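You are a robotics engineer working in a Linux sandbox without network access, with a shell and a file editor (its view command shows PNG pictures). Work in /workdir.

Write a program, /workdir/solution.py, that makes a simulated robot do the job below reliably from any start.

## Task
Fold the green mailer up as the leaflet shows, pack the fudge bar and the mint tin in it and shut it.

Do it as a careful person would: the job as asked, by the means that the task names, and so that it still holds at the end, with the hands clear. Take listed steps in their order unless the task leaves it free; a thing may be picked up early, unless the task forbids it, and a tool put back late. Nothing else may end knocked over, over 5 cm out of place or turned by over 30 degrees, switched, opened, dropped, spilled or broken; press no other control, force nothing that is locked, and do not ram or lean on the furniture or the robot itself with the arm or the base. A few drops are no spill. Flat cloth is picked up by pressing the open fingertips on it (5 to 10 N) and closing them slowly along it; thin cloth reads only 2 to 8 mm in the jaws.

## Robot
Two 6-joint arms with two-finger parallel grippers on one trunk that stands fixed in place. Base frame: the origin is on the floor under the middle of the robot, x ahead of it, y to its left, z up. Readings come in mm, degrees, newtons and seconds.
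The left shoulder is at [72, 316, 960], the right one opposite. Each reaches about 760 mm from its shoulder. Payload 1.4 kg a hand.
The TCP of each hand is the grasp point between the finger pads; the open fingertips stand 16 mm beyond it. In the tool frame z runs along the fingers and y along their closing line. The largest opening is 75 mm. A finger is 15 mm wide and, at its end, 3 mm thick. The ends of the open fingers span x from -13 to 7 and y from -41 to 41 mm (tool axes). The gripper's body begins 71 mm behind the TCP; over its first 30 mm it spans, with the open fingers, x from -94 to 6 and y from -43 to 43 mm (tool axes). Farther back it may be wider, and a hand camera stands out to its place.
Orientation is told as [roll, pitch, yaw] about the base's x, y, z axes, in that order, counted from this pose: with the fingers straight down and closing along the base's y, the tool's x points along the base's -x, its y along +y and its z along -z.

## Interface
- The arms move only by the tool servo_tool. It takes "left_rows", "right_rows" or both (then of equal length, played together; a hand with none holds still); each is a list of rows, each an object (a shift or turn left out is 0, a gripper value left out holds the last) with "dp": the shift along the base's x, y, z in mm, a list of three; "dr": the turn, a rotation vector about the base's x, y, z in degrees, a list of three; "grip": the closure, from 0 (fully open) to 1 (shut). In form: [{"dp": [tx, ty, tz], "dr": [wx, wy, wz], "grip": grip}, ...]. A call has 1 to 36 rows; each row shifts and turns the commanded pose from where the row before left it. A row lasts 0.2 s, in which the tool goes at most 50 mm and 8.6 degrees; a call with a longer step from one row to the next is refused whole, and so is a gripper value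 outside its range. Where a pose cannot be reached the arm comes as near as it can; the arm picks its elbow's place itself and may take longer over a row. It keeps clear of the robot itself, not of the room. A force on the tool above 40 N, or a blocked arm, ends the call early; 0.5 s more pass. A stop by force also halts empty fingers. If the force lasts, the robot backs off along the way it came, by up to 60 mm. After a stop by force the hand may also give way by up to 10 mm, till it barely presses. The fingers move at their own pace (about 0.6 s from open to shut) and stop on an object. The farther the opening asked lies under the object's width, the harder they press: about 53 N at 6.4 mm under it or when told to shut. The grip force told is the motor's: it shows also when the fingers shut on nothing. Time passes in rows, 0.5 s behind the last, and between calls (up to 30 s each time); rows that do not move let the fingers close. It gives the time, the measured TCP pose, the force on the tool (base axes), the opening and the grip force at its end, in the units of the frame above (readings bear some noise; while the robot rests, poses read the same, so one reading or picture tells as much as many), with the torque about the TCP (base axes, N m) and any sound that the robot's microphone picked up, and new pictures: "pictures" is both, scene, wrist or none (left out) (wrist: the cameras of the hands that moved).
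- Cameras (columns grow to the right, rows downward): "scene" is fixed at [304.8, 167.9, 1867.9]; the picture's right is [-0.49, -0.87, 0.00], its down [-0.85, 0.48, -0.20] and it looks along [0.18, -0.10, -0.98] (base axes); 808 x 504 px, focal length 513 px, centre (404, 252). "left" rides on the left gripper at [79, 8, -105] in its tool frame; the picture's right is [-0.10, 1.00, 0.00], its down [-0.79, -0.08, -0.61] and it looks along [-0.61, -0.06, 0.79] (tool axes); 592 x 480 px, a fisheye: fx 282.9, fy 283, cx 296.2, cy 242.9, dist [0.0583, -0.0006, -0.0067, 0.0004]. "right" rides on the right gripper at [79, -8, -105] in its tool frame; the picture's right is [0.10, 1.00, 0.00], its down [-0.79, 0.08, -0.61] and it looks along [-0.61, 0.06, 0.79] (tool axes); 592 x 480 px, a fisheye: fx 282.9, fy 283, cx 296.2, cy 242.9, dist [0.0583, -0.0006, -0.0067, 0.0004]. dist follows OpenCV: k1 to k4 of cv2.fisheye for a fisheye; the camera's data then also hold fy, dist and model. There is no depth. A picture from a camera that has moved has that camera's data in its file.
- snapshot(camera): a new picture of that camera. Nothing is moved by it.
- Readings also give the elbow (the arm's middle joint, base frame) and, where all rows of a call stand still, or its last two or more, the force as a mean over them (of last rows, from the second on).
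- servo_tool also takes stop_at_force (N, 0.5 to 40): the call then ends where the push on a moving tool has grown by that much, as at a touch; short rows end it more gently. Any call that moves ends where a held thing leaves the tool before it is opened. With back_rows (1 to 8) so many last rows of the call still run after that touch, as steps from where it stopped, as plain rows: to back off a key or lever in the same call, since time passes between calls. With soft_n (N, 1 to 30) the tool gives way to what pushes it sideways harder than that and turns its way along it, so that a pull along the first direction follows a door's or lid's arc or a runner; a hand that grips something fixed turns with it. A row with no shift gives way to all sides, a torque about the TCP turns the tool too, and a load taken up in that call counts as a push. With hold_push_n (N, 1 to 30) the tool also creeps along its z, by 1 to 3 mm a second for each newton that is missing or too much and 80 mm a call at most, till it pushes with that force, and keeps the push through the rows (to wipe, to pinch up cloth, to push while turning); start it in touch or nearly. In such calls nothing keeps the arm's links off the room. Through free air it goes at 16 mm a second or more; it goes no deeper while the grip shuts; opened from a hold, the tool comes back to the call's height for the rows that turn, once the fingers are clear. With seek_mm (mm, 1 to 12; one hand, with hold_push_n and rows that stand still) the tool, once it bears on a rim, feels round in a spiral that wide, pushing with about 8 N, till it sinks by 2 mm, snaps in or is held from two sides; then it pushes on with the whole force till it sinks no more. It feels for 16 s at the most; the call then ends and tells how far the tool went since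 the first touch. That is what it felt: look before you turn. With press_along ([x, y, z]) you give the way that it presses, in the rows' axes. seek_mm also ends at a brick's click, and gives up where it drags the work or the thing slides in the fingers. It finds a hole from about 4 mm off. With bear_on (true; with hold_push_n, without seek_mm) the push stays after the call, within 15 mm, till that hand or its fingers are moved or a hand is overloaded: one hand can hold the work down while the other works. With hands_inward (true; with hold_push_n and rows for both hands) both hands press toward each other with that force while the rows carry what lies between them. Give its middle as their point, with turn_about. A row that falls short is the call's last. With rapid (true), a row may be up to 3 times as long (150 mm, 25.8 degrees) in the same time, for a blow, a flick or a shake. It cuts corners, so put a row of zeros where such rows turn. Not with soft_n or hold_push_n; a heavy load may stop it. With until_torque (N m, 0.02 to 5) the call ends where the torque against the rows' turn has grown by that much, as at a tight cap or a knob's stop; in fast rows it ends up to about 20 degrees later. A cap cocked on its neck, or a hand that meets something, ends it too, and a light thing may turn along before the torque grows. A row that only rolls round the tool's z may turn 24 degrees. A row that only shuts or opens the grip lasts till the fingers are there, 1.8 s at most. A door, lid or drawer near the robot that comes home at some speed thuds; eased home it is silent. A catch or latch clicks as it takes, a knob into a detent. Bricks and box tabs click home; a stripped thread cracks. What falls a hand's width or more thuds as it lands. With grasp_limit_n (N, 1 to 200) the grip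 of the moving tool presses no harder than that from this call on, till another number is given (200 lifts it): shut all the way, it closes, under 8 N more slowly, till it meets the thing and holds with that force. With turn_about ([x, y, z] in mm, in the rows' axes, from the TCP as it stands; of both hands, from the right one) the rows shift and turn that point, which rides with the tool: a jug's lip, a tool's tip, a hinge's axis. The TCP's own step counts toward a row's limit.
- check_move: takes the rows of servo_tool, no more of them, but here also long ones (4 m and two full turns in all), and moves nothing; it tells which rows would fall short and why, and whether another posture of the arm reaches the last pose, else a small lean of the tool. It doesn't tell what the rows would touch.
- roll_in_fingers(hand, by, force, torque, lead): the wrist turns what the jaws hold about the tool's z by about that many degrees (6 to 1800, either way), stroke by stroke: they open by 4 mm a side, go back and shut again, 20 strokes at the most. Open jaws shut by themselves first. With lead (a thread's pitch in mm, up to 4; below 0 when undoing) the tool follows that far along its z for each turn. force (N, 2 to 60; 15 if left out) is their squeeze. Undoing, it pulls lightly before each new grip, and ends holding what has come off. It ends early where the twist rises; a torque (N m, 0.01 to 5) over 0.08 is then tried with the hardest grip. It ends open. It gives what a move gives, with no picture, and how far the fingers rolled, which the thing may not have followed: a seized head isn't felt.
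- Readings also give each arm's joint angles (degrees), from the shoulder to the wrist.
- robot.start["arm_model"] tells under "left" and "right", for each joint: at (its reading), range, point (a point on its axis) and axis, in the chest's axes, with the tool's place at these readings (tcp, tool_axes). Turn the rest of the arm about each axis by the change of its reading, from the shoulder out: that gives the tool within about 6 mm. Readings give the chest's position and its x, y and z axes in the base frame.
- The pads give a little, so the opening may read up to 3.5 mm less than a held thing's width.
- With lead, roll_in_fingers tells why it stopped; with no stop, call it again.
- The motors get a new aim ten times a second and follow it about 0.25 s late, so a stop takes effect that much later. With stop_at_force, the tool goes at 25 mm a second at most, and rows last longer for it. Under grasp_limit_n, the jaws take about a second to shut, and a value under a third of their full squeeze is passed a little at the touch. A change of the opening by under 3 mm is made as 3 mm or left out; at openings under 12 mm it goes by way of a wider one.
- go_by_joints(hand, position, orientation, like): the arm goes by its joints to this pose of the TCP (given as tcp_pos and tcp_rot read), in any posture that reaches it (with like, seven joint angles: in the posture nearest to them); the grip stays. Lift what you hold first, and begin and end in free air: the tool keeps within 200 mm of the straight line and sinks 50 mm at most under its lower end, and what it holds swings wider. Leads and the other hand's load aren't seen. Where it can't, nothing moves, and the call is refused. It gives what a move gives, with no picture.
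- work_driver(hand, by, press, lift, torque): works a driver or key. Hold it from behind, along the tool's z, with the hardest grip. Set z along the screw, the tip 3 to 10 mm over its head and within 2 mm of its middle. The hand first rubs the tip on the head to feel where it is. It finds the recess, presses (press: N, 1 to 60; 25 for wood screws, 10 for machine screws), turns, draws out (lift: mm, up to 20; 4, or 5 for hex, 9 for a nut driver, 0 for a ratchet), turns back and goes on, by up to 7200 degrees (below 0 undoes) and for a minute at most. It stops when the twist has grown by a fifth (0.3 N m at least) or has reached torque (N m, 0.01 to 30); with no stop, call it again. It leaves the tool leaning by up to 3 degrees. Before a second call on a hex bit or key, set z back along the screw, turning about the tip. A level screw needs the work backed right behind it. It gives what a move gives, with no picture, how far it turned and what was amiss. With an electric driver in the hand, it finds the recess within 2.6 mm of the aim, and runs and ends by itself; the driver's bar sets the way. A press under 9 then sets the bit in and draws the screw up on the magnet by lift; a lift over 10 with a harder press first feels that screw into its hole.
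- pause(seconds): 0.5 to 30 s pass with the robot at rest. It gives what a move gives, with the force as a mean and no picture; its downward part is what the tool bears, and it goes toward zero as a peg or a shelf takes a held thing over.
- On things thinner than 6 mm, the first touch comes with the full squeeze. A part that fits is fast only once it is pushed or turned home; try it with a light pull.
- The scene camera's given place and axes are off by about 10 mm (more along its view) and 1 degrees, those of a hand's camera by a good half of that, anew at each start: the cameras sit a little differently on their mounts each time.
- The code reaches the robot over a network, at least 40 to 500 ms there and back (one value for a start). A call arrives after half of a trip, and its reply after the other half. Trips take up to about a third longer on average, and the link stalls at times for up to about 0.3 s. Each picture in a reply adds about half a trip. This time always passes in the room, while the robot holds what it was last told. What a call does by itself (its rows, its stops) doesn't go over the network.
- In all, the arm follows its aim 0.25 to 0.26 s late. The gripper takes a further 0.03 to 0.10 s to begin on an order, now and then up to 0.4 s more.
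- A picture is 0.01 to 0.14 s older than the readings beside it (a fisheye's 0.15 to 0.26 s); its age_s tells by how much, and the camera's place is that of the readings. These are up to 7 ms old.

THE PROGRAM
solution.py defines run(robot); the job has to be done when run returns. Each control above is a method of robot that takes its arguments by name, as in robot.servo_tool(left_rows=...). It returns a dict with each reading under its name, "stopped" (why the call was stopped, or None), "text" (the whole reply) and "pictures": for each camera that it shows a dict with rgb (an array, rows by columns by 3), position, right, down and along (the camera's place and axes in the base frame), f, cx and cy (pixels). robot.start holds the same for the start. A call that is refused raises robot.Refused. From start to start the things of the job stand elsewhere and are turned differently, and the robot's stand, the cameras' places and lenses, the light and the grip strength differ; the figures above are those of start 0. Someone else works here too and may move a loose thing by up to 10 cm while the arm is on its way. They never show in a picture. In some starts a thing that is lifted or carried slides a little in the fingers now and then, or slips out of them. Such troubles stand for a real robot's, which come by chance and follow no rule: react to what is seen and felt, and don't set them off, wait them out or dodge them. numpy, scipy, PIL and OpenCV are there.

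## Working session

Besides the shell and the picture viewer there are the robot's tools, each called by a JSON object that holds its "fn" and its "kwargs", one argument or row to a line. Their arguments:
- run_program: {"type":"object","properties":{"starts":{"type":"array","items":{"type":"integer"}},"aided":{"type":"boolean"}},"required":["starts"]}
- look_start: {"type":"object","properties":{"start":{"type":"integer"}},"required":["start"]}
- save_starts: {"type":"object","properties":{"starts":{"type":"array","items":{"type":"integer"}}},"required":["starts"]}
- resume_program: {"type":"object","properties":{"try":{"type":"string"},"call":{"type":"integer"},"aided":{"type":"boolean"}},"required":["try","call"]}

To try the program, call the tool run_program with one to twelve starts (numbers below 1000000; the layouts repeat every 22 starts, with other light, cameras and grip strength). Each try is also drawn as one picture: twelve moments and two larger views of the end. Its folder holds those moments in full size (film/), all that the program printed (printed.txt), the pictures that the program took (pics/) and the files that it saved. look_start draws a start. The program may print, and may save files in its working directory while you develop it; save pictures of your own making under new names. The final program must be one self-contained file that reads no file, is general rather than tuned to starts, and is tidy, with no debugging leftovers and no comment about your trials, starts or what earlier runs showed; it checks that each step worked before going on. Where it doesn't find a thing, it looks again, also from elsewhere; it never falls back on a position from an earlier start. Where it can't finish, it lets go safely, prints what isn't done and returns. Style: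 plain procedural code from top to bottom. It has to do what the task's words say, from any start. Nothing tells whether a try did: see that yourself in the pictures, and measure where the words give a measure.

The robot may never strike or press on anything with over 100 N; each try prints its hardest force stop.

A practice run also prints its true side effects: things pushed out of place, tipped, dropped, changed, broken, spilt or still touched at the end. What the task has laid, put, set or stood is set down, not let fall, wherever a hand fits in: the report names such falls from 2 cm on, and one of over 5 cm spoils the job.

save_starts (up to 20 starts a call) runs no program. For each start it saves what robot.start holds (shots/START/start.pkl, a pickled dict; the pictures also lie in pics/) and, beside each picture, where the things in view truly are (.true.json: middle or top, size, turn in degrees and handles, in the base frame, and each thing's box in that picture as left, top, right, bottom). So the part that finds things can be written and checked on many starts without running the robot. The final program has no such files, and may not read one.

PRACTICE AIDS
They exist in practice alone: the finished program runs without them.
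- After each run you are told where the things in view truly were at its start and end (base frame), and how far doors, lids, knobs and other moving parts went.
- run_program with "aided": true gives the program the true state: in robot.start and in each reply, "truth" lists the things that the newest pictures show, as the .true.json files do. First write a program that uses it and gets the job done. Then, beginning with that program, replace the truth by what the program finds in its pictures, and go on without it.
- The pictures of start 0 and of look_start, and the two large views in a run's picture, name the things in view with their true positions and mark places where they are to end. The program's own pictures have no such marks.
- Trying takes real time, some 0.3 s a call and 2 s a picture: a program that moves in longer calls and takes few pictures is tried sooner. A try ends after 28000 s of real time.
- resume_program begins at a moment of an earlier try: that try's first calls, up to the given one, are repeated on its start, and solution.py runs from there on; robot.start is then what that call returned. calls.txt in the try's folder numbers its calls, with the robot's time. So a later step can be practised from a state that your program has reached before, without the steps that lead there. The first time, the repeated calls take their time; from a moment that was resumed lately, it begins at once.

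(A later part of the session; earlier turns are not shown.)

{"fn": "run_program", "kwargs": {
  "starts": [22,23,27,28,29,31,34,38],
  "aided": true
}}

```text
start 22: the program ran to its end; ended at 986 s after 425 calls; force stops 0; side effects: none; picture: runs/068_start22/film.png
truly, at the start (base frame, mm): green mailer middle [486.0, 256.0, 741.0], turned -158.0 degrees; fudge bar middle [556.0, 480.0, 749.0], turned -37.0 degrees; green mailer inside top [487.0, 253.0, 743.0], turned -158.0 degrees; mint tin middle [545.0, -157.0, 749.0], turned 26.0 degrees; green mailer right front ear middle [347.0, 295.0, 741.0], turned to -0.0 degrees (shut 90.0, open 0.0); green mailer front wall middle [454.0, 338.0, 741.0], turned to 0.0 degrees (shut 90.0, open 0.0); chocolate mousse middle [400.0, -600.0, 769.0], turned -90.0 degrees; green mailer right outer wall middle [370.0, 210.0, 741.0], turned to -0.0 degrees (shut 90.0, open 0.0); green mailer right wall top middle [337.0, 198.0, 741.0], turned to -0.0 degrees (shut 90.0, open 0.0); green mailer right inner wall middle [305.0, 185.0, 741.0], turned to -0.0 degrees (shut 90.0, open 0.0); green mailer left front ear middle [561.0, 379.0, 741.0], turned to -0.0 degrees (shut 90.0, open 0.0); pistachio mousse middle [400.0, -675.0, 769.0], turned -90.0 degrees; green mailer right back ear middle [411.0, 134.0, 741.0], turned to 0.0 degrees (shut 90.0, open 0.0); green mailer back wall middle [518.0, 174.0, 741.0], turned to -0.0 degrees (shut 90.0, open 0.0); green mailer left outer wall middle [602.0, 302.0, 741.0], turned to -0.0 degrees (shut 90.0, open 0.0); green mailer left wall top middle [634.0, 315.0, 741.0], turned to 0.0 degrees (shut 90.0, open 0.0)
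truly, at the end (base frame, mm): green mailer left wall top middle [430.0, 96.0, 804.0], turned to 90.9 degrees (shut 90.0, open 0.0); green mailer right wall top middle [428.0, -84.0, 805.0], turned to 87.3 degrees (shut 90.0, open 0.0); green mailer left outer wall middle [430.0, 100.0, 773.0], turned to 89.6 degrees (shut 90.0, open 0.0); green mailer left inner wall middle [430.0, 93.0, 773.0], turned to 88.4 degrees (shut 90.0, open 0.0); green mailer left lid wing middle [431.0, 84.0, 779.0], turned to 100.2 degrees (shut 90.0, open 0.0); green mailer right outer wall middle [428.0, -87.0, 773.0], turned to 89.6 degrees (shut 90.0, open 0.0); green mailer right inner wall middle [428.0, -80.0, 774.0], turned to 92.1 degrees (shut 90.0, open 0.0); green mailer right lid wing middle [429.0, -71.0, 779.0], turned to 101.5 degrees (shut 90.0, open 0.0); chocolate mousse middle [400.0, -600.0, 769.0], turned -90.0 degrees; green mailer front wall middle [372.0, 7.0, 773.0], turned to 89.3 degrees (shut 90.0, open 0.0); green mailer tuck flap middle [375.0, 7.0, 772.0], turned to 88.3 degrees (shut 90.0, open 0.0); green mailer lid middle [429.0, 6.0, 802.0], turned to 91.3 degrees (shut 90.0, open 0.0); pistachio mousse middle [400.0, -675.0, 769.0], turned -90.0 degrees; green mailer back wall middle [485.0, 6.0, 773.0], turned to 91.1 degrees (shut 90.0, open 0.0)
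truly, parts that move: green mailer right front ear turns from 90 (shut) to 0 (open) degrees: -0 at the start, -11.3 to 154.5 on the way, 89.5 at the end; green mailer front wall turns from 90 (shut) to 0 (open) degrees: 0 at the start, 0 to 140.4 on the way, 89.3 at the end; green mailer right outer wall turns from 90 (shut) to 0 (open) degrees: -0 at the start, -0.2 to 90.4 on the way, 89.6 at the end; green mailer right wall top turns from 90 (shut) to 0 (open) degrees: -0 at the start, -0 to 87.8 on the way, 87.3 at the end; green mailer right inner wall turns from 90 (shut) to 0 (open) degrees: -0 at the start, -0 to 110.3 on the way, 92.1 at the end; green mailer left front ear turns from 90 (shut) to 0 (open) degrees: -0 at the start, -11.3 to 167.4 on the way, 89.5 at the end; green mailer right back ear turns from 90 (shut) to 0 (open) degrees: 0 at the start, -33.1 to 147.3 on the way, 89.5 at the end; green mailer back wall turns from 90 (shut) to 0 (open) degrees: -0 at the start, -0 to 149.6 on the way, 91.1 at the end
While packing the fudge bar: the fudge bar is no longer where it was.
The mailer is folded, packed and shut.

start 23: the program ran to its end; ended at 844 s after 399 calls; force stops 0; side effects: none; picture: runs/068_start23/film.png
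truly, at the start (base frame, mm): green mailer middle [363.0, 119.0, 741.0], turned -176.0 degrees; fudge bar middle [277.0, 330.0, 749.0], turned 164.0 degrees; green mailer inside top [363.0, 115.0, 743.0], turned -176.0 degrees; mint tin middle [360.0, -280.0, 749.0], turned -88.0 degrees; green mailer right lid wing middle [270.0, -63.0, 741.0], turned to 0.0 degrees (shut 90.0, open 0.0); green mailer lid middle [375.0, -55.0, 741.0], turned to -0.0 degrees (shut 90.0, open 0.0); green mailer tuck flap middle [381.0, -138.0, 741.0], turned to -0.0 degrees (shut 90.0, open 0.0); green mailer back wall middle [369.0, 31.0, 741.0], turned to -0.0 degrees (shut 90.0, open 0.0); green mailer right back ear middle [254.0, 25.0, 741.0], turned to 0.0 degrees (shut 90.0, open 0.0); green mailer left lid wing middle [480.0, -48.0, 741.0], turned to 0.0 degrees (shut 90.0, open 0.0); green mailer front wall middle [357.0, 206.0, 741.0], turned to 0.0 degrees (shut 90.0, open 0.0); green mailer right front ear middle [243.0, 198.0, 741.0], turned to -0.0 degrees (shut 90.0, open 0.0); green mailer left back ear middle [484.0, 40.0, 741.0], turned to 0.0 degrees (shut 90.0, open 0.0); green mailer right outer wall middle [238.0, 110.0, 741.0], turned to -0.0 degrees (shut 90.0, open 0.0); green mailer right wall top middle [204.0, 108.0, 741.0], turned to -0.0 degrees (shut 90.0, open 0.0); green mailer left front ear middle [472.0, 213.0, 741.0], turned to -0.0 degrees (shut 90.0, open 0.0)
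truly, at the end (base frame, mm): green mailer left wall top middle [408.0, 95.0, 805.0], turned to 89.3 degrees (shut 90.0, open 0.0); green mailer right wall top middle [408.0, -85.0, 805.0], turned to 87.7 degrees (shut 90.0, open 0.0); green mailer left outer wall middle [408.0, 99.0, 773.0], turned to 89.6 degrees (shut 90.0, open 0.0); green mailer left inner wall middle [408.0, 92.0, 774.0], turned to 90.1 degrees (shut 90.0, open 0.0); green mailer right outer wall middle [408.0, -88.0, 773.0], turned to 89.6 degrees (shut 90.0, open 0.0); green mailer left lid wing middle [409.0, 83.0, 779.0], turned to 100.3 degrees (shut 90.0, open 0.0); green mailer right inner wall middle [408.0, -81.0, 774.0], turned to 91.6 degrees (shut 90.0, open 0.0); green mailer right lid wing middle [409.0, -72.0, 779.0], turned to 100.9 degrees (shut 90.0, open 0.0); chocolate mousse middle [250.0, -650.0, 769.0], turned -90.0 degrees; green mailer front wall middle [351.0, 5.0, 773.0], turned to 89.2 degrees (shut 90.0, open 0.0); green mailer lid middle [408.0, 5.0, 802.0], turned to 91.2 degrees (shut 90.0, open 0.0); green mailer back wall middle [464.0, 5.0, 773.0], turned to 91.2 degrees (shut 90.0, open 0.0); pistachio mousse middle [250.0, -725.0, 769.0], turned -90.0 degrees
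truly, parts that move: green mailer right lid wing turns from 90 (shut) to 0 (open) degrees: 0 at the start, 0 to 172 on the way, 100.9 at the end; green mailer lid turns from 90 (shut) to 0 (open) degrees: -0 at the start, -1.5 to 91.2 on the way, 91.2 at the end; green mailer tuck flap turns from 90 (shut) to 0 (open) degrees: -0 at the start, -0.1 to 115.3 on the way, 88.4 at the end; green mailer back wall turns from 90 (shut) to 0 (open) degrees: -0 at the start, -0 to 150.2 on the way, 91.2 at the end; green mailer right back ear turns from 90 (shut) to 0 (open) degrees: 0 at the start, -35.7 to 149.9 on the way, 89.5 at the end; green mailer left lid wing turns from 90 (shut) to 0 (open) degrees: 0 at the start, 0 to 172 on the way, 100.3 at the end; green mailer front wall turns from 90 (shut) to 0 (open) degrees: 0 at the start, 0 to 139.3 on the way, 89.2 at the end; green mailer right front ear turns from 90 (shut) to 0 (open) degrees: -0 at the start, -9 to 161.9 on the way, 89.5 at the end
While putting the mint tin aside: the mint tin is no longer where it was.
The mailer is folded, packed and shut.

start 27: the program ran to its end; ended at 883 s after 439 calls; force stops 0; side effects: none; picture: runs/068_start27/film.png
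truly, at the start (base frame, mm): green mailer middle [343.0, -16.0, 741.0], turned -84.0 degrees; fudge bar middle [443.0, 392.0, 749.0], turned 143.0 degrees; green mailer inside top [347.0, -16.0, 743.0], turned -84.0 degrees; mint tin middle [378.0, -335.0, 749.0], turned -107.0 degrees; green mailer right front ear middle [268.0, -139.0, 741.0], turned to -0.0 degrees (shut 90.0, open 0.0); green mailer right outer wall middle [355.0, -140.0, 741.0], turned to -0.0 degrees (shut 90.0, open 0.0); green mailer right wall top middle [359.0, -175.0, 741.0], turned to 0.0 degrees (shut 90.0, open 0.0); green mailer left wall top middle [327.0, 143.0, 741.0], turned to 0.0 degrees (shut 90.0, open 0.0); green mailer left inner wall middle [323.0, 177.0, 741.0], turned to 0.0 degrees (shut 90.0, open 0.0); green mailer left outer wall middle [330.0, 108.0, 741.0], turned to -0.0 degrees (shut 90.0, open 0.0); green mailer right inner wall middle [362.0, -209.0, 741.0], turned to 0.0 degrees (shut 90.0, open 0.0); green mailer left front ear middle [245.0, 89.0, 741.0], turned to -0.0 degrees (shut 90.0, open 0.0); green mailer front wall middle [256.0, -25.0, 741.0], turned to 0.0 degrees (shut 90.0, open 0.0); green mailer left back ear middle [417.0, 107.0, 741.0], turned to 0.0 degrees (shut 90.0, open 0.0); green mailer right back ear middle [441.0, -122.0, 741.0], turned to 0.0 degrees (shut 90.0, open 0.0); green mailer back wall middle [431.0, -7.0, 741.0], turned to -0.0 degrees (shut 90.0, open 0.0)
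truly, at the end (base frame, mm): green mailer middle [412.0, 6.0, 741.0], turned -92.0 degrees; green mailer left wall top middle [415.0, 96.0, 805.0], turned to 89.0 degrees (shut 90.0, open 0.0); green mailer right wall top middle [408.0, -84.0, 805.0], turned to 87.4 degrees (shut 90.0, open 0.0); green mailer left outer wall middle [415.0, 100.0, 773.0], turned to 89.6 degrees (shut 90.0, open 0.0); green mailer left inner wall middle [415.0, 92.0, 774.0], turned to 90.3 degrees (shut 90.0, open 0.0); green mailer left lid wing middle [416.0, 84.0, 779.0], turned to 100.3 degrees (shut 90.0, open 0.0); green mailer right outer wall middle [408.0, -87.0, 773.0], turned to 89.6 degrees (shut 90.0, open 0.0); green mailer right inner wall middle [408.0, -80.0, 774.0], turned to 91.9 degrees (shut 90.0, open 0.0); green mailer right lid wing middle [410.0, -72.0, 779.0], turned to 100.6 degrees (shut 90.0, open 0.0); green mailer front wall middle [355.0, 8.0, 773.0], turned to 89.3 degrees (shut 90.0, open 0.0); green mailer tuck flap middle [358.0, 8.0, 772.0], turned to 88.3 degrees (shut 90.0, open 0.0); green mailer lid middle [412.0, 6.0, 802.0], turned to 91.3 degrees (shut 90.0, open 0.0); chocolate mousse middle [250.0, -650.0, 769.0], turned -90.0 degrees; green mailer back wall middle [467.0, 4.0, 773.0], turned to 91.1 degrees (shut 90.0, open 0.0); pistachio mousse middle [250.0, -725.0, 769.0], turned -90.0 degrees
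truly, parts that move: green mailer right front ear turns from 90 (shut) to 0 (open) degrees: -0 at the start, -10 to 168.2 on the way, 89.5 at the end; green mailer right outer wall turns from 90 (shut) to 0 (open) degrees: -0 at the start, -0 to 90.4 on the way, 89.6 at the end; green mailer right wall top turns from 90 (shut) to 0 (open) degrees: 0 at the start, 0 to 88.1 on the way, 87.4 at the end; green mailer left wall top turns from 90 (shut) to 0 (open) degrees: 0 at the start, 0 to 89.6 on the way, 89 at the end; green mailer left inner wall turns from 90 (shut) to 0 (open) degrees: 0 at the start, 0 to 108.1 on the way, 90.3 at the end; green mailer left outer wall turns from 90 (shut) to 0 (open) degrees: -0 at the start, -0 to 90.4 on the way, 89.6 at the end; green mailer right inner wall turns from 90 (shut) to 0 (open) degrees: 0 at the start, 0 to 111.2 on the way, 91.9 at the end; green mailer left front ear turns from 90 (shut) to 0 (open) degrees: -0 at the start, -10 to 160.6 on the way, 89.5 at the end
While packing the mint tin: a move was cut short: stopped in row 7 (right hand): the held thing left the tool; the commanded pose is now the measured one.
The mailer is folded, packed and shut.

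start 28: the program ran to its end; ended at 794 s after 417 calls; force stops 0; side effects: none; picture: runs/068_start28/film.png
truly, at the start (base frame, mm): green mailer middle [447.0, 123.0, 741.0], turned -145.0 degrees; fudge bar middle [330.0, 312.0, 749.0], turned -75.0 degrees; green mailer inside top [450.0, 120.0, 743.0], turned -145.0 degrees; mint tin middle [332.0, -123.0, 749.0], turned 11.0 degrees; green mailer right inner wall middle [289.0, 10.0, 741.0], turned to 0.0 degrees (shut 90.0, open 0.0); green mailer right wall top middle [317.0, 30.0, 741.0], turned to 0.0 degrees (shut 90.0, open 0.0); green mailer right outer wall middle [345.0, 51.0, 741.0], turned to -0.0 degrees (shut 90.0, open 0.0); green mailer right back ear middle [404.0, -14.0, 741.0], turned to 0.0 degrees (shut 90.0, open 0.0); green mailer front wall middle [396.0, 194.0, 741.0], turned to 0.0 degrees (shut 90.0, open 0.0); green mailer right front ear middle [303.0, 127.0, 741.0], turned to -0.0 degrees (shut 90.0, open 0.0); green mailer right lid wing middle [463.0, -80.0, 741.0], turned to 0.0 degrees (shut 90.0, open 0.0); green mailer left front ear middle [491.0, 260.0, 741.0], turned to -0.0 degrees (shut 90.0, open 0.0); green mailer back wall middle [498.0, 51.0, 741.0], turned to -0.0 degrees (shut 90.0, open 0.0); green mailer left outer wall middle [549.0, 195.0, 741.0], turned to -0.0 degrees (shut 90.0, open 0.0); green mailer lid middle [548.0, -19.0, 741.0], turned to -0.0 degrees (shut 90.0, open 0.0); green mailer left wall top middle [577.0, 216.0, 741.0], turned to 0.0 degrees (shut 90.0, open 0.0)
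truly, at the end (base frame, mm): green mailer middle [410.0, 1.0, 741.0], turned -91.0 degrees; green mailer left wall top middle [411.0, 92.0, 805.0], turned to 89.6 degrees (shut 90.0, open 0.0); green mailer right wall top middle [409.0, -89.0, 805.0], turned to 89.3 degrees (shut 90.0, open 0.0); green mailer left outer wall middle [411.0, 95.0, 773.0], turned to 89.6 degrees (shut 90.0, open 0.0); green mailer left inner wall middle [411.0, 88.0, 774.0], turned to 89.8 degrees (shut 90.0, open 0.0); green mailer right outer wall middle [409.0, -92.0, 773.0], turned to 89.6 degrees (shut 90.0, open 0.0); green mailer left lid wing middle [412.0, 79.0, 779.0], turned to 100.2 degrees (shut 90.0, open 0.0); green mailer right inner wall middle [409.0, -85.0, 774.0], turned to 90.0 degrees (shut 90.0, open 0.0); green mailer right lid wing middle [411.0, -77.0, 779.0], turned to 98.6 degrees (shut 90.0, open 0.0); chocolate mousse middle [300.0, -650.0, 769.0], turned -90.0 degrees; green mailer front wall middle [353.0, 2.0, 773.0], turned to 89.3 degrees (shut 90.0, open 0.0); green mailer tuck flap middle [356.0, 2.0, 772.0], turned to 88.2 degrees (shut 90.0, open 0.0); green mailer lid middle [411.0, 1.0, 802.0], turned to 91.3 degrees (shut 90.0, open 0.0); green mailer back wall middle [466.0, 1.0, 773.0], turned to 91.1 degrees (shut 90.0, open 0.0); pistachio mousse middle [300.0, -725.0, 769.0], turned -90.0 degrees
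truly, parts that move: green mailer right inner wall turns from 90 (shut) to 0 (open) degrees: 0 at the start, -0.1 to 108.5 on the way, 90 at the end; green mailer right wall top turns from 90 (shut) to 0 (open) degrees: 0 at the start, -0.1 to 95.3 on the way, 89.3 at the end; green mailer right outer wall turns from 90 (shut) to 0 (open) degrees: -0 at the start, -0 to 90.4 on the way, 89.6 at the end; green mailer right back ear turns from 90 (shut) to 0 (open) degrees: 0 at the start, -42.4 to 157.8 on the way, 89.5 at the end; green mailer front wall turns from 90 (shut) to 0 (open) degrees: 0 at the start, 0 to 139.1 on the way, 89.3 at the end; green mailer right front ear turns from 90 (shut) to 0 (open) degrees: -0 at the start, -8.6 to 163.1 on the way, 89.5 at the end; green mailer right lid wing turns from 90 (shut) to 0 (open) degrees: 0 at the start, 0 to 172 on the way, 98.6 at the end; green mailer left front ear turns from 90 (shut) to 0 (open) degrees: -0 at the start, -8.6 to 163.8 on the way, 89.5 at the end
The mailer is folded, packed and shut.

start 29: the program ran to its end; ended at 885 s after 410 calls; force stops 0; side effects: none; picture: runs/068_start29/film.png
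truly, at the start (base frame, mm): green mailer middle [488.0, -33.0, 741.0], turned -56.0 degrees; fudge bar middle [431.0, 329.0, 749.0], turned -3.0 degrees; green mailer inside top [491.0, -31.0, 743.0], turned -56.0 degrees; mint tin middle [452.0, -339.0, 749.0], turned 124.0 degrees; green mailer left inner wall middle [380.0, 129.0, 741.0], turned to 0.0 degrees (shut 90.0, open 0.0); green mailer left wall top middle [399.0, 100.0, 741.0], turned to 0.0 degrees (shut 90.0, open 0.0); green mailer left front ear middle [352.0, 15.0, 741.0], turned to -0.0 degrees (shut 90.0, open 0.0); green mailer left outer wall middle [418.0, 71.0, 741.0], turned to -0.0 degrees (shut 90.0, open 0.0); chocolate mousse middle [400.0, -700.0, 769.0], turned -90.0 degrees; green mailer left back ear middle [496.0, 111.0, 741.0], turned to 0.0 degrees (shut 90.0, open 0.0); green mailer front wall middle [414.0, -82.0, 741.0], turned to 0.0 degrees (shut 90.0, open 0.0); pistachio mousse middle [400.0, -775.0, 769.0], turned -90.0 degrees; green mailer back wall middle [561.0, 16.0, 741.0], turned to -0.0 degrees (shut 90.0, open 0.0); green mailer left lid wing middle [575.0, 151.0, 741.0], turned to 0.0 degrees (shut 90.0, open 0.0); raspberry mousse middle [400.0, -850.0, 769.0], turned -90.0 degrees; green mailer lid middle [633.0, 64.0, 741.0], turned to -0.0 degrees (shut 90.0, open 0.0)
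truly, at the end (base frame, mm): green mailer middle [412.0, 8.0, 741.0], turned -91.0 degrees; green mailer left wall top middle [413.0, 98.0, 805.0], turned to 90.2 degrees (shut 90.0, open 0.0); green mailer left outer wall middle [414.0, 101.0, 773.0], turned to 89.6 degrees (shut 90.0, open 0.0); green mailer right wall top middle [410.0, -82.0, 805.0], turned to 87.8 degrees (shut 90.0, open 0.0); green mailer left inner wall middle [413.0, 94.0, 773.0], turned to 89.1 degrees (shut 90.0, open 0.0); green mailer left lid wing middle [414.0, 86.0, 779.0], turned to 100.3 degrees (shut 90.0, open 0.0); green mailer right outer wall middle [410.0, -86.0, 773.0], turned to 89.6 degrees (shut 90.0, open 0.0); green mailer right inner wall middle [410.0, -78.0, 774.0], turned to 91.5 degrees (shut 90.0, open 0.0); green mailer right lid wing middle [411.0, -70.0, 779.0], turned to 100.0 degrees (shut 90.0, open 0.0); green mailer front wall middle [355.0, 9.0, 773.0], turned to 89.2 degrees (shut 90.0, open 0.0); green mailer tuck flap middle [358.0, 9.0, 772.0], turned to 88.4 degrees (shut 90.0, open 0.0); green mailer lid middle [412.0, 8.0, 802.0], turned to 91.2 degrees (shut 90.0, open 0.0); green mailer back wall middle [467.0, 7.0, 773.0], turned to 91.2 degrees (shut 90.0, open 0.0); chocolate mousse middle [400.0, -700.0, 769.0], turned -90.0 degrees
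truly, parts that move: green mailer left inner wall turns from 90 (shut) to 0 (open) degrees: 0 at the start, 0 to 110.6 on the way, 89.1 at the end; green mailer left wall top turns from 90 (shut) to 0 (open) degrees: 0 at the start, 0 to 92.6 on the way, 90.2 at the end; green mailer left front ear turns from 90 (shut) to 0 (open) degrees: -0 at the start, -8.4 to 167.1 on the way, 89.5 at the end; green mailer left outer wall turns from 90 (shut) to 0 (open) degrees: -0 at the start, -0.3 to 90.4 on the way, 89.6 at the end; green mailer left back ear turns from 90 (shut) to 0 (open) degrees: 0 at the start, -28.1 to 156.5 on the way, 89.5 at the end; green mailer front wall turns from 90 (shut) to 0 (open) degrees: 0 at the start, 0 to 139 on the way, 89.2 at the end; green mailer back wall turns from 90 (shut) to 0 (open) degrees: -0 at the start, -0 to 148.3 on the way, 91.2 at the end; green mailer left lid wing turns from 90 (shut) to 0 (open) degrees: 0 at the start, 0 to 172 on the way, 100.3 at the end
The mailer is folded, packed and shut.

start 31: the program ran to its end; ended at 889 s after 466 calls; force stops 0; side effects: none; picture: runs/068_start31/film.png
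truly, at the start (base frame, mm): green mailer middle [367.0, 81.0, 741.0], turned -103.0 degrees; fudge bar middle [522.0, 551.0, 749.0], turned 44.0 degrees; green mailer inside top [371.0, 80.0, 743.0], turned -103.0 degrees; mint tin middle [566.0, -137.0, 749.0], turned 36.0 degrees; chocolate mousse middle [300.0, -550.0, 769.0], turned -90.0 degrees; pistachio mousse middle [300.0, -625.0, 769.0], turned -90.0 degrees; raspberry mousse middle [300.0, -700.0, 769.0], turned -90.0 degrees; green mailer right inner wall middle [324.0, -108.0, 741.0], turned to 0.0 degrees (shut 90.0, open 0.0); red napkin middle [491.0, -650.0, 762.0], its own corners [[414.0, -672.0, 745.0], [484.0, -744.0, 741.0], [566.0, -736.0, 772.0], [409.0, -535.0, 744.0]], 18% lying open; green mailer right wall top middle [332.0, -75.0, 741.0], turned to 0.0 degrees (shut 90.0, open 0.0); green mailer left inner wall middle [410.0, 270.0, 741.0], turned to 0.0 degrees (shut 90.0, open 0.0); green mailer left front ear middle [308.0, 212.0, 741.0], turned to -0.0 degrees (shut 90.0, open 0.0); lemon mousse middle [300.0, -775.0, 769.0], turned -90.0 degrees; green mailer right outer wall middle [340.0, -41.0, 741.0], turned to -0.0 degrees (shut 90.0, open 0.0); green mailer left wall top middle [403.0, 237.0, 741.0], turned to 0.0 degrees (shut 90.0, open 0.0); green mailer right back ear middle [426.0, -50.0, 741.0], turned to 0.0 degrees (shut 90.0, open 0.0)
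truly, at the end (base frame, mm): green mailer middle [407.0, 7.0, 741.0], turned -91.0 degrees; chocolate mousse middle [300.0, -550.0, 769.0], turned -90.0 degrees; green mailer left wall top middle [408.0, 97.0, 805.0], turned to 89.8 degrees (shut 90.0, open 0.0); green mailer left outer wall middle [408.0, 101.0, 773.0], turned to 89.6 degrees (shut 90.0, open 0.0); green mailer right wall top middle [406.0, -83.0, 805.0], turned to 88.5 degrees (shut 90.0, open 0.0); green mailer left inner wall middle [408.0, 93.0, 774.0], turned to 89.5 degrees (shut 90.0, open 0.0); green mailer left lid wing middle [409.0, 85.0, 779.0], turned to 100.0 degrees (shut 90.0, open 0.0); green mailer right outer wall middle [406.0, -87.0, 773.0], turned to 89.6 degrees (shut 90.0, open 0.0); green mailer right inner wall middle [406.0, -79.0, 774.0], turned to 90.9 degrees (shut 90.0, open 0.0); green mailer right lid wing middle [407.0, -71.0, 779.0], turned to 100.5 degrees (shut 90.0, open 0.0); pistachio mousse middle [300.0, -625.0, 769.0], turned -90.0 degrees; green mailer front wall middle [350.0, 8.0, 773.0], turned to 89.3 degrees (shut 90.0, open 0.0); green mailer tuck flap middle [353.0, 8.0, 772.0], turned to 88.3 degrees (shut 90.0, open 0.0); green mailer lid middle [407.0, 7.0, 802.0], turned to 91.3 degrees (shut 90.0, open 0.0); green mailer back wall middle [463.0, 7.0, 773.0], turned to 91.1 degrees (shut 90.0, open 0.0); raspberry mousse middle [300.0, -700.0, 769.0], turned -90.0 degrees
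truly, parts that move: green mailer right inner wall turns from 90 (shut) to 0 (open) degrees: 0 at the start, 0 to 104.1 on the way, 90.9 at the end; green mailer right wall top turns from 90 (shut) to 0 (open) degrees: 0 at the start, 0 to 88.7 on the way, 88.5 at the end; green mailer left inner wall turns from 90 (shut) to 0 (open) degrees: 0 at the start, -0.4 to 104.4 on the way, 89.5 at the end; green mailer left front ear turns from 90 (shut) to 0 (open) degrees: -0 at the start, -5.9 to 163.4 on the way, 89.5 at the end; green mailer right outer wall turns from 90 (shut) to 0 (open) degrees: -0 at the start, -0 to 90.4 on the way, 89.6 at the end; green mailer left wall top turns from 90 (shut) to 0 (open) degrees: 0 at the start, -0.7 to 89.9 on the way, 89.8 at the end; green mailer right back ear turns from 90 (shut) to 0 (open) degrees: 0 at the start, -42.2 to 155.6 on the way, 89.5 at the end; green mailer left outer wall turns from 90 (shut) to 0 (open) degrees: -0 at the start, -0 to 90.4 on the way, 89.6 at the end
The mailer is folded, packed and shut.

start 34: the program ran to its end; ended at 825 s after 406 calls; force stops 0; side effects: none; picture: runs/068_start34/film.png
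truly, at the start (base frame, mm): green mailer middle [454.0, 126.0, 741.0], turned -92.0 degrees; fudge bar middle [542.0, 503.0, 749.0], turned -158.0 degrees; green mailer inside top [458.0, 126.0, 743.0], turned -92.0 degrees; mint tin middle [392.0, -195.0, 749.0], turned -7.0 degrees; green mailer right front ear middle [365.0, 14.0, 741.0], turned to -0.0 degrees (shut 90.0, open 0.0); green mailer right wall top middle [450.0, -34.0, 741.0], turned to 0.0 degrees (shut 90.0, open 0.0); green mailer right inner wall middle [449.0, -68.0, 741.0], turned to 0.0 degrees (shut 90.0, open 0.0); green mailer right outer wall middle [451.0, 1.0, 741.0], turned to -0.0 degrees (shut 90.0, open 0.0); green mailer front wall middle [367.0, 129.0, 741.0], turned to 0.0 degrees (shut 90.0, open 0.0); green mailer right back ear middle [538.0, 9.0, 741.0], turned to 0.0 degrees (shut 90.0, open 0.0); green mailer left front ear middle [371.0, 243.0, 741.0], turned to -0.0 degrees (shut 90.0, open 0.0); green mailer back wall middle [543.0, 124.0, 741.0], turned to -0.0 degrees (shut 90.0, open 0.0); green mailer left inner wall middle [460.0, 320.0, 741.0], turned to 0.0 degrees (shut 90.0, open 0.0); green mailer left outer wall middle [458.0, 251.0, 741.0], turned to -0.0 degrees (shut 90.0, open 0.0); green mailer left wall top middle [459.0, 286.0, 741.0], turned to 0.0 degrees (shut 90.0, open 0.0); green mailer right lid wing middle [626.0, 16.0, 741.0], turned to 0.0 degrees (shut 90.0, open 0.0)
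truly, at the end (base frame, mm): chocolate mousse middle [350.0, -550.0, 769.0], turned -90.0 degrees; green mailer right wall top middle [408.0, -87.0, 805.0], turned to 88.0 degrees (shut 90.0, open 0.0); green mailer left wall top middle [410.0, 94.0, 805.0], turned to 88.9 degrees (shut 90.0, open 0.0); green mailer right outer wall middle [408.0, -90.0, 773.0], turned to 89.6 degrees (shut 90.0, open 0.0); green mailer left outer wall middle [410.0, 97.0, 773.0], turned to 89.6 degrees (shut 90.0, open 0.0); green mailer right inner wall middle [408.0, -83.0, 774.0], turned to 91.3 degrees (shut 90.0, open 0.0); green mailer left inner wall middle [410.0, 90.0, 774.0], turned to 90.5 degrees (shut 90.0, open 0.0); green mailer right lid wing middle [409.0, -74.0, 779.0], turned to 101.1 degrees (shut 90.0, open 0.0); green mailer left lid wing middle [411.0, 82.0, 779.0], turned to 99.9 degrees (shut 90.0, open 0.0); pistachio mousse middle [350.0, -625.0, 769.0], turned -90.0 degrees; green mailer front wall middle [352.0, 4.0, 773.0], turned to 89.3 degrees (shut 90.0, open 0.0); green mailer tuck flap middle [355.0, 4.0, 772.0], turned to 88.2 degrees (shut 90.0, open 0.0); green mailer lid middle [409.0, 4.0, 802.0], turned to 91.3 degrees (shut 90.0, open 0.0); green mailer back wall middle [465.0, 3.0, 773.0], turned to 91.1 degrees (shut 90.0, open 0.0); raspberry mousse middle [350.0, -700.0, 769.0], turned -90.0 degrees; red napkin middle [541.0, -650.0, 762.0], its own corners [[464.0, -672.0, 745.0], [534.0, -744.0, 741.0], [616.0, -736.0, 772.0], [459.0, -535.0, 744.0]], 18% lying open
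truly, parts that move: green mailer right front ear turns from 90 (shut) to 0 (open) degrees: -0 at the start, -7.8 to 159.1 on the way, 89.5 at the end; green mailer right wall top turns from 90 (shut) to 0 (open) degrees: 0 at the start, 0 to 89.3 on the way, 88 at the end; green mailer right inner wall turns from 90 (shut) to 0 (open) degrees: 0 at the start, 0 to 102.4 on the way, 91.3 at the end; green mailer right outer wall turns from 90 (shut) to 0 (open) degrees: -0 at the start, -0 to 90.4 on the way, 89.6 at the end; green mailer front wall turns from 90 (shut) to 0 (open) degrees: 0 at the start, 0 to 138.7 on the way, 89.3 at the end; green mailer right back ear turns from 90 (shut) to 0 (open) degrees: 0 at the start, -29.4 to 159.1 on the way, 89.5 at the end; green mailer left front ear turns from 90 (shut) to 0 (open) degrees: -0 at the start, -7.8 to 167.9 on the way, 89.5 at the end; green mailer back wall turns from 90 (shut) to 0 (open) degrees: -0 at the start, -0 to 148.7 on the way, 91.1 at the end
The mailer is folded, packed and shut.

start 38: the program ran to its end; ended at 1001 s after 487 calls; force stops 0; side effects: none; picture: runs/068_start38/film.png
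truly, at the start (base frame, mm): green mailer middle [505.0, -84.0, 741.0], turned 6.0 degrees; fudge bar middle [380.0, 235.0, 749.0], turned -153.0 degrees; green mailer inside top [505.0, -80.0, 743.0], turned 6.0 degrees; mint tin middle [563.0, -403.0, 749.0], turned -148.0 degrees; green mailer left lid wing middle [382.0, 79.0, 741.0], turned to 0.0 degrees (shut 90.0, open 0.0); green mailer left back ear middle [382.0, -10.0, 741.0], turned to 0.0 degrees (shut 90.0, open 0.0); green mailer left inner wall middle [312.0, -105.0, 741.0], turned to -0.0 degrees (shut 90.0, open 0.0); green mailer left wall top middle [346.0, -101.0, 741.0], turned to -0.0 degrees (shut 90.0, open 0.0); green mailer left outer wall middle [381.0, -97.0, 741.0], turned to -0.0 degrees (shut 90.0, open 0.0); green mailer lid middle [487.0, 90.0, 741.0], turned to -0.0 degrees (shut 90.0, open 0.0); green mailer back wall middle [496.0, 4.0, 741.0], turned to -0.0 degrees (shut 90.0, open 0.0); green mailer tuck flap middle [478.0, 172.0, 741.0], turned to -0.0 degrees (shut 90.0, open 0.0); green mailer left front ear middle [400.0, -182.0, 741.0], turned to -0.0 degrees (shut 90.0, open 0.0); chocolate mousse middle [350.0, -750.0, 769.0], turned -90.0 degrees; green mailer right lid wing middle [591.0, 101.0, 741.0], turned to 0.0 degrees (shut 90.0, open 0.0); green mailer front wall middle [515.0, -171.0, 741.0], turned to 0.0 degrees (shut 90.0, open 0.0)
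truly, at the end (base frame, mm): green mailer middle [314.0, 32.0, 741.0], turned -109.0 degrees; fudge bar middle [337.0, 63.0, 752.0], turned 161.0 degrees; green mailer inside top [318.0, 31.0, 743.0], turned -109.0 degrees; mint tin middle [317.0, -7.0, 752.0], turned 161.0 degrees; green mailer left wall top middle [344.0, 118.0, 805.0], turned to 87.9 degrees (shut 90.0, open 0.0); green mailer left lid wing middle [336.0, 107.0, 817.0], turned to 101.2 degrees (shut 90.0, open 0.0); green mailer left outer wall middle [345.0, 121.0, 773.0], turned to 89.6 degrees (shut 90.0, open 0.0); green mailer tuck flap middle [255.0, 53.0, 862.0], turned to 45.3 degrees (shut 90.0, open 0.0); green mailer right wall top middle [285.0, -53.0, 805.0], turned to 85.5 degrees (shut 90.0, open 0.0); green mailer right lid wing middle [286.0, -40.0, 817.0], turned to 99.6 degrees (shut 90.0, open 0.0); green mailer right outer wall middle [284.0, -56.0, 773.0], turned to 89.6 degrees (shut 90.0, open 0.0); green mailer lid middle [324.0, 29.0, 836.0], turned to 54.0 degrees (shut 90.0, open 0.0); green mailer front wall middle [261.0, 51.0, 773.0], turned to 90.8 degrees (shut 90.0, open 0.0); green mailer back wall middle [367.0, 14.0, 773.0], turned to 91.1 degrees (shut 90.0, open 0.0)
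truly, parts that move: green mailer left lid wing turns from 90 (shut) to 0 (open) degrees: 0 at the start, -2 to 172 on the way, 101.2 at the end; green mailer left back ear turns from 90 (shut) to 0 (open) degrees: 0 at the start, -27.8 to 160 on the way, 89.5 at the end; green mailer left inner wall turns from 90 (shut) to 0 (open) degrees: -0 at the start, -0 to 110.9 on the way, 91.4 at the end; green mailer left wall top turns from 90 (shut) to 0 (open) degrees: -0 at the start, -0 to 88.6 on the way, 87.9 at the end; green mailer left outer wall turns from 90 (shut) to 0 (open) degrees: -0 at the start, -0 to 90.4 on the way, 89.6 at the end; green mailer lid turns from 90 (shut) to 0 (open) degrees: -0 at the start, -1.6 to 86.8 on the way, 54 at the end; green mailer back wall turns from 90 (shut) to 0 (open) degrees: -0 at the start, -0 to 148.2 on the way, 91.1 at the end; green mailer tuck flap turns from 90 (shut) to 0 (open) degrees: -0 at the start, -0 to 93.6 on the way, 45.3 at the end
Stopped: shutting the lid didn't work. Not done: shutting the lid
```

```bash
cd /workdir; grep -E "^(left|right|gauge)" runs/068_start38/log.txt; sed -n '/^-- 17/,$p' runs/068_start38/log.txt | cut -c1-200; echo; sed -n '/^-- 18/,$p' runs/068_start34/log.txt | cut -c1-200
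```

```text
gauge (array([505., -84.,   6.]), array([503.3, -85.3,   6.6])) 14
left [-0.2  1.  -1.6  4.2  0.5 -0.5] [-0.3 -2.1 -1.1] [-2.8 -0.5  1.9] [-4.4 -0.7  4.2]
right [-0.2  2.4 -1.7  3.6  1.2 -3.3] [ 4.2  1.4 11.9] [ 1.2 -2.3  4.5] [-7.7  4.3 10. ]
-- 17 folding the tuck
411 grip_tuck:1582 r @78,46,251 e3,-3,0 F1,-2,-0 w49.7/0 
412 grip_tuck:1583 r @18,58,199 e0,0,3 F2,-4,-0 w49.7/0 
413 grip_card:1007 r @19,56,196 e1,-1,0 F0,-3,-1 w2.3/25 box403,1,-92/z1,t0 L=2 T=6 fudg406,37,178,3,0 mint405,-34,178,3,0 
414 grip_tuck:1585 r @20,57,195 e2,-0,-1 F1,0,8 w2.3/25 
415 crease_tuck:1630 r @16,110,161 e-2,-8,4 F-0,-1,5 w2.3/26 box421,3,-91/z39,t44 L=33 T=94 fudg438,39,179,30,44 mint439,-32,179,27,44 
416 crease_tuck:1630 r @16,110,161 e-2,-8,4 F2,-2,4 w2.3/26 
417 crease_tuck:1632 r @15,40,189 e-3,-1,6 F-1,1,0 w2.3/25 box403,3,-91/z9,t9 L=17 T=59 fudg417,39,179,10,9 mint421,-32,179,9,9 
418 release_tuck:1589 r @15,45,193 e-3,3,8 F-1,-1,-0 w2.3/26 box403,4,-91/z7,t7 L=13 T=56 fudg418,40,179,8,7 mint420,-31,179,8,7 
419 release_tuck:1590 r @16,43,189 e-2,2,3 F0,0,-1 w40.5/0 box402,4,-91 T=53 fudg416,40,179,3,0 mint419,-31,179,3,0 
420 release_tuck:1591 r @75,-3,212 e-1,3,-1 F-3,2,-0 w40.5/0 
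421 looks:905 r @330,-101,190 e-1,1,0 F0,-1,0 w0.0/21 
424 LOCATE n=3 cpu1 402,2,-90 err 2.2,-0.1,-0.1 L=10/12 T=55/53  share 0.92 
== s18 call 424 t=893
-- 18 shutting the lid
425 shut_lid:1648 r @8,74,220 e3,-1,1 F1,-7,-1 w62.1/0 
426 shut_lid:1649 r @6,59,194 e1,1,-3 F2,4,1 w62.1/0 
427 shut_lid:1650 r @10,47,178 e5,-1,-14 F-1,7,0 w62.1/0 L=16 
428 shut_lid:1650 r @7,38,174 e5,1,-13 F1,8,0 w62.1/0 L=20 
429 shut_lid:1650 r @6,34,164 e6,4,-14 F-1,3,2 w62.1/1 L=26 mint418,-31,179,3,0 
430 shut_lid:1650 r @7,33,153 e7,8,-13 F-1,2,1 w62.1/0 L=32 B=91 fudg415,40,179,3,0 
431 shut_lid:1652 r @10,23,136 e5,4,-13 F0,-4,3 w46.7/0 L=40 mint417,-31,179,3,0 
432 shut_lid:1653 r @11,20,133 e6,2,-15 F0,-1,1 w19.8/0 box401,4,-92 L=37 fudg414,40,178,3,0 mint417,-31,178,3,0 
433 shut_lid:1655 r @9,3,123 e4,8,-6 F-0,4,1 w0.0/17 box391,4,-94 L=41 fudg405,39,176,3,0 mint405,-32,176,3,0 
434 shut_lid:1655 r @8,-10,111 e3,10,0 F1,1,4 w0.0/16 box390,4,-94 L=57 
435 shut_lid:1655 r @7,-16,102 e2,11,6 F0,-1,5 w0.0/17 L=66 fudg404,39,176,3,0 mint404,-32,176,3,0 
436 shut_lid:1655 r @7,-22,89 e2,9,7 F1,2,3 w0.0/17 L=78 
437 shut_lid:1656 r @3,-17,99 e-2,15,17 F-1,2,1 w62.1/0 box375,8,-96 L=86 T=48 fudg391,43,174,3,0 mint388,-29,174,3,0 
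438 shut_lid:1657 r @-1,-31,91 e-1,14,9 F-0,1,2 w62.1/0 box357,10,-98 fudg374,44,172,3,0 mint369,-27,172,3,0 
439 shut_lid:1658 r @-6,-44,77 e-6,7,9 F1,-0,11 w62.3/0 T=42 
440 shut_lid:1659 r @-7,-44,81 e-7,7,13 F0,-1,-0 w62.3/0 
441 shut_lid:1660 r @1,-53,145 e1,-3,-3 F1,0,-1 w62.3/0 L=53 
442 looks:905 r @332,-108,189 e-1,1,-1 F2,4,-0 w23.5/0 
445 LOCATE n=3 cpu1 352,7,-97 err -2.0,-0.6,-0.1 L=55/53 T=37/43  share 0.96 
446 shut_lid:1648 r @7,91,220 e2,0,0 F0,-1,-0 w62.1/0 
447 shut_lid:1649 r @6,70,203 e1,2,-1 F-1,4,1 w62.1/0 
448 shut_lid:1650 r @12,57,179 e7,0,-21 F1,1,1 w62.1/0 
449 shut_lid:1650 r @7,36,174 e6,-0,-17 F-1,3,0 w62.1/0 
450 shut_lid:1650 r @7,32,164 e7,2,-16 F0,1,0 w62.1/0 
451 shut_lid:1650 r @8,31,149 e10,4,-18 F1,-0,0 w62.1/0 
452 shut_lid:1652 r @15,16,126 e10,-3,-22 F1,-3,2 w47.1/0 
453 shut_lid:1653 r @17,13,121 e12,-6,-27 F2,-4,2 w20.2/0 
454 shut_lid:1655 r @13,-7,113 e8,-2,-16 F-1,5,-2 w0.0/7 L=62 
455 shut_lid:1655 r @11,-19,104 e6,1,-7 F-3,3,-1 w0.0/7 L=73 
456 shut_lid:1655 r @9,-25,94 e4,3,-2 F1,1,2 w0.0/7 L=79 
457 shut_lid:1655 r @8,-29,82 e3,3,0 F1,0,5 w0.0/7 L=86 
458 shut_lid:1656 r @1,-19,100 e-4,13,17 F1,1,3 w61.9/0 box345,17,-100 fudg363,51,170,3,0 mint355,-20,170,3,0 
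459 shut_lid:1657 r @-3,-30,93 e-3,15,11 F-1,1,0 w61.9/0 box331,18,-105/z1,t0 fudg352,50,165,3,0 mint337,-20,165,3,0 
460 shut_lid:1658 r @-8,-44,80 e-8,7,12 F0,-0,10 w62.1/0 
461 shut_lid:1659 r @-10,-42,83 e-10,8,15 F0,0,2 w62.1/0 box331,18,-105 F=91 
462 shut_lid:1660 r @2,-51,144 e2,-1,-4 F0,1,-2 w62.1/0 box330,18,-105 L=54 T=44 
463 looks:905 r @342,-16,189 e0,2,-1 F-1,-4,-1 w17.7/0 box331,18,-105 mint337,-21,165,3,0 
466 LOCATE n=3 cpu1 326,14,-105 err -1.9,-0.4,-0.3 L=55/54 T=32/44  share 0.96 
467 shut_lid:1648 r @6,99,219 e1,3,-0 F2,-2,1 w61.9/0 
468 shut_lid:1649 r @6,74,203 e1,2,-2 F-1,2,1 w61.9/0 
469 shut_lid:1650 r @15,59,177 e10,-1,-25 F-1,2,-0 w61.9/0 
470 shut_lid:1650 r @5,38,176 e6,2,-17 F-0,2,0 w61.9/0 
471 shut_lid:1650 r @6,33,164 e7,4,-16 F-0,1,1 w61.9/0 
472 shut_lid:1650 r @8,30,148 e10,4,-19 F1,0,0 w61.9/0 
473 shut_lid:1652 r @17,16,125 e12,-3,-23 F3,-4,2 w46.9/0 
474 shut_lid:1653 r @18,13,122 e13,-6,-26 F-2,4,-0 w23.5/0 
475 shut_lid:1655 r @15,-7,113 e10,-2,-17 F0,2,0 w0.0/3 L=63 
476 shut_lid:1655 r @11,-17,102 e6,3,-9 F2,0,4 w0.0/3 L=73 
477 shut_lid:1655 r @9,-24,91 e4,4,-5 F1,2,5 w0.0/3 L=81 
478 shut_lid:1655 r @7,-27,83 e2,4,1 F1,2,6 w0.0/3 box331,19,-105 L=86 fudg352,51,165,3,0 mint337,-19,165,3,0 
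479 shut_lid:1656 r @0,-22,99 e-5,10,17 F2,0,3 w61.4/0 box315,30,-109 fudg338,61,161,3,0 mint319,-9,161,3,0 
480 shut_lid:1657 r @-5,-41,88 e-5,4,6 F1,0,2 w61.4/0 box313,33,-109/z6,t11 fudg334,64,160,13,11 mint314,-6,160,9,11 
481 shut_lid:1658 r @-6,-50,79 e-6,0,11 F4,-1,14 w61.6/0 box314,33,-109/z2,t2 fudg336,64,161,5,2 mint316,-6,161,4,2 
482 shut_lid:1659 r @-9,-49,80 e-9,1,12 F3,1,2 w61.6/0 box314,33,-109 fudg337,64,161,3,0 mint317,-6,161,3,0 
483 shut_lid:1660 r @2,-51,143 e2,-1,-5 F-1,0,-3 w61.6/0 L=54 fudg337,63,161,3,0 mint317,-7,161,3,0 
484 looks:905 r @342,54,189 e-0,1,-1 F-0,-4,-1 w19.6/0 box314,32,-109 
487 LOCATE n=3 cpu2 309,29,-109 err -1.7,-0.0,-0.4 L=55/54 T=37/45  share 0.97 
PRINT Stopped: shutting the lid didn't work. Not done: shutting the lid
END call 487 t=999 lw=101 lbe=90 li=91 lt=88 lo=90 L=54 B=91 T=45 lfe=90 rw=100 F=91 rfe=90 rbe=90 ro=90 rt=86 ri=94

-- 18 shutting the lid
386 shut_lid:1648 r @6,69,219 e1,1,1 F0,-4,0 w61.6/0 
387 shut_lid:1649 r @6,58,191 e1,4,-2 F0,8,0 w61.6/0 
388 shut_lid:1650 r @8,50,179 e3,5,-9 F1,2,0 w61.6/0 L=6 T=64 mint412,-32,0,3,0 
389 shut_lid:1650 r @6,39,176 e2,6,-8 F0,5,3 w61.6/0 T=72 
390 shut_lid:1650 r @6,33,166 e4,7,-7 F1,4,2 w61.6/1 L=10 T=87 
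391 shut_lid:1650 r @6,30,157 e4,8,-3 F0,1,4 w61.9/1 B=91 L=12 T=99 
392 shut_lid:1652 r @6,18,148 e1,-1,-0 F0,0,6 w47.6/1 L=17 T=112 
393 shut_lid:1653 r @6,11,145 e1,-8,-3 F1,-2,6 w35.3/8 box397,0,-91 L=19 T=115 fudg410,33,179,3,0 mint413,-32,0,3,0 
394 shut_lid:1655 r @3,-4,136 e-2,1,6 F1,2,6 w34.4/11 box399,2,-91 L=31 fudg411,35,179,3,0 mint415,-30,0,3,0 
395 shut_lid:1655 r @1,-18,117 e-4,2,5 F-0,1,4 w33.3/13 box405,5,-91 L=49 fudg417,40,179,3,0 mint421,-28,-1,3,0 
396 shut_lid:1655 r @1,-25,102 e-4,3,7 F2,-1,5 w32.8/10 box407,4,-91 L=59 fudg418,40,179,3,0 mint422,-28,-1,3,0 
397 shut_lid:1655 r @1,-30,89 e-4,1,7 F2,-1,4 w32.5/10 L=68 
398 shut_lid:1656 r @4,-32,83 e-1,-0,0 F-1,-1,3 w61.6/0 box409,4,-91 L=66 T=105 fudg419,39,179,3,0 mint423,-29,0,3,0 
399 shut_lid:1657 r @1,-35,83 e1,10,1 F3,-2,3 w61.6/0 L=70 
400 shut_lid:1658 r @0,-40,65 e0,10,-3 F-0,-1,8 w61.6/0 L=91 T=88 
401 shut_lid:1659 r @-0,-47,68 e-0,3,0 F-0,-1,-0 w61.6/0 
402 shut_lid:1660 r @-0,-49,146 e-0,2,-2 F0,-0,-2 w61.6/0 
403 looks:905 r @332,-107,188 e-0,4,-2 F1,3,2 w19.6/0 
406 LOCATE n=3 cpu1 414,5,-91 err 0.7,2.3,0.0 L=86/91 T=93/88  share 0.99 
== s19 call 406 t=824
PRINT The mailer is folded, packed and shut.
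END call 406 t=824 rfe=90 rt=88 ri=91 ro=90 F=89 rbe=90 lfe=90 B=91 li=90 lo=90 lt=89 rw=101 lbe=90 L=91 lw=100 T=88
```

```bash
cd /workdir && sed -n '/^-- 14/,/^-- 15/p' runs/068_start27/log.txt | cut -c1-220
```

```text
-- 14 packing the mint tin
328 carry:1477 r @439,-35,61 e4,1,4 F0,-1,1 w69.5/0 
329 PREGRASP mint tin 348,-439,0 was 346,-436,-0 true 345,-435,180
330 carry:1483 r @440,-35,9 e2,-1,2 F-0,-0,1 w69.5/0 
331 carry:1484 r @440,-35,8 e1,-2,1 F-1,-1,-0 w47.8/12 mint358,-435,180,0,0 
332 carry:1488 r @306,-17,25 e275,-24,-64 F1,-3,1 w24.7/0 mint364,-393,177,0,0 stopped in row 7 (right hand): the held thing left the tool; the commanded pose 
PRINT While packing the mint tin: a move was cut short: stopped in row 7 (right hand): the held thing left the tool; the commanded pose is now the measured one.
333 draw_back:500 l @-329,-116,279 e0,-0,1 F0,-1,-2 w0.2/0 
334 draw_back:500 r @307,-57,131 e0,-1,-2 F-0,1,-1 w0.0/44 
337 withdraw:520 l @-328,-113,190 e1,1,0 F0,1,0 w0.2/0 
338 withdraw:520 r @330,-97,188 e-1,0,-2 F-0,-2,-0 w0.0/44 
341 LOCATE n=3 cpu1 396,-2,-91 err 2.0,0.4,-0.4 L=0/1 fudg 398,33,-1 err 1.9,1.8,0.9 mint 351,-396,-3 err 0.2,-1.4,0.6 share 0.96 
342 carry:1477 r @396,-29,60 e1,2,3 F-1,0,1 w70.2/0 
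343 PREGRASP mint tin 354,-399,-3 was 351,-396,-3 true 351,-395,177
344 carry:1483 r @398,-29,10 e0,0,3 F-0,0,2 w70.2/0 
345 carry:1484 r @398,-30,8 e-0,-1,1 F0,-0,1 w47.8/10 
346 carry:1488 r @34,4,87 e3,-3,-2 F3,-4,-1 w47.8/9 mint408,-34,179,80,1 
347 carry:1489 r @32,6,26 e1,-1,2 F1,-1,-0 w47.8/9 mint410,-32,179,18,0 
348 carry:1490 r @34,3,10 e3,-4,0 F3,-3,4 w47.8/9 mint407,-34,179,3,0 
349 carry:1491 r @34,3,10 e3,-4,0 F0,-1,2 w54.7/0 
350 carry:1492 r @34,5,105 e2,-2,-4 F-1,0,-1 w54.7/0 mint407,-35,179,3,0 
351 looks:905 r @327,-100,189 e-4,-3,-1 F0,0,-0 w15.8/0 
354 LOCATE n=3 cpu2 396,-2,-91 err 2.0,0.4,-0.4 L=0/1 fudg 398,32,-1 err 2.0,1.5,0.9 mint 397,-36,-2 err 2.4,1.1,-1.1 share 0.96 
== s15 call 354 t=710
-- 15 folding the right wing
```

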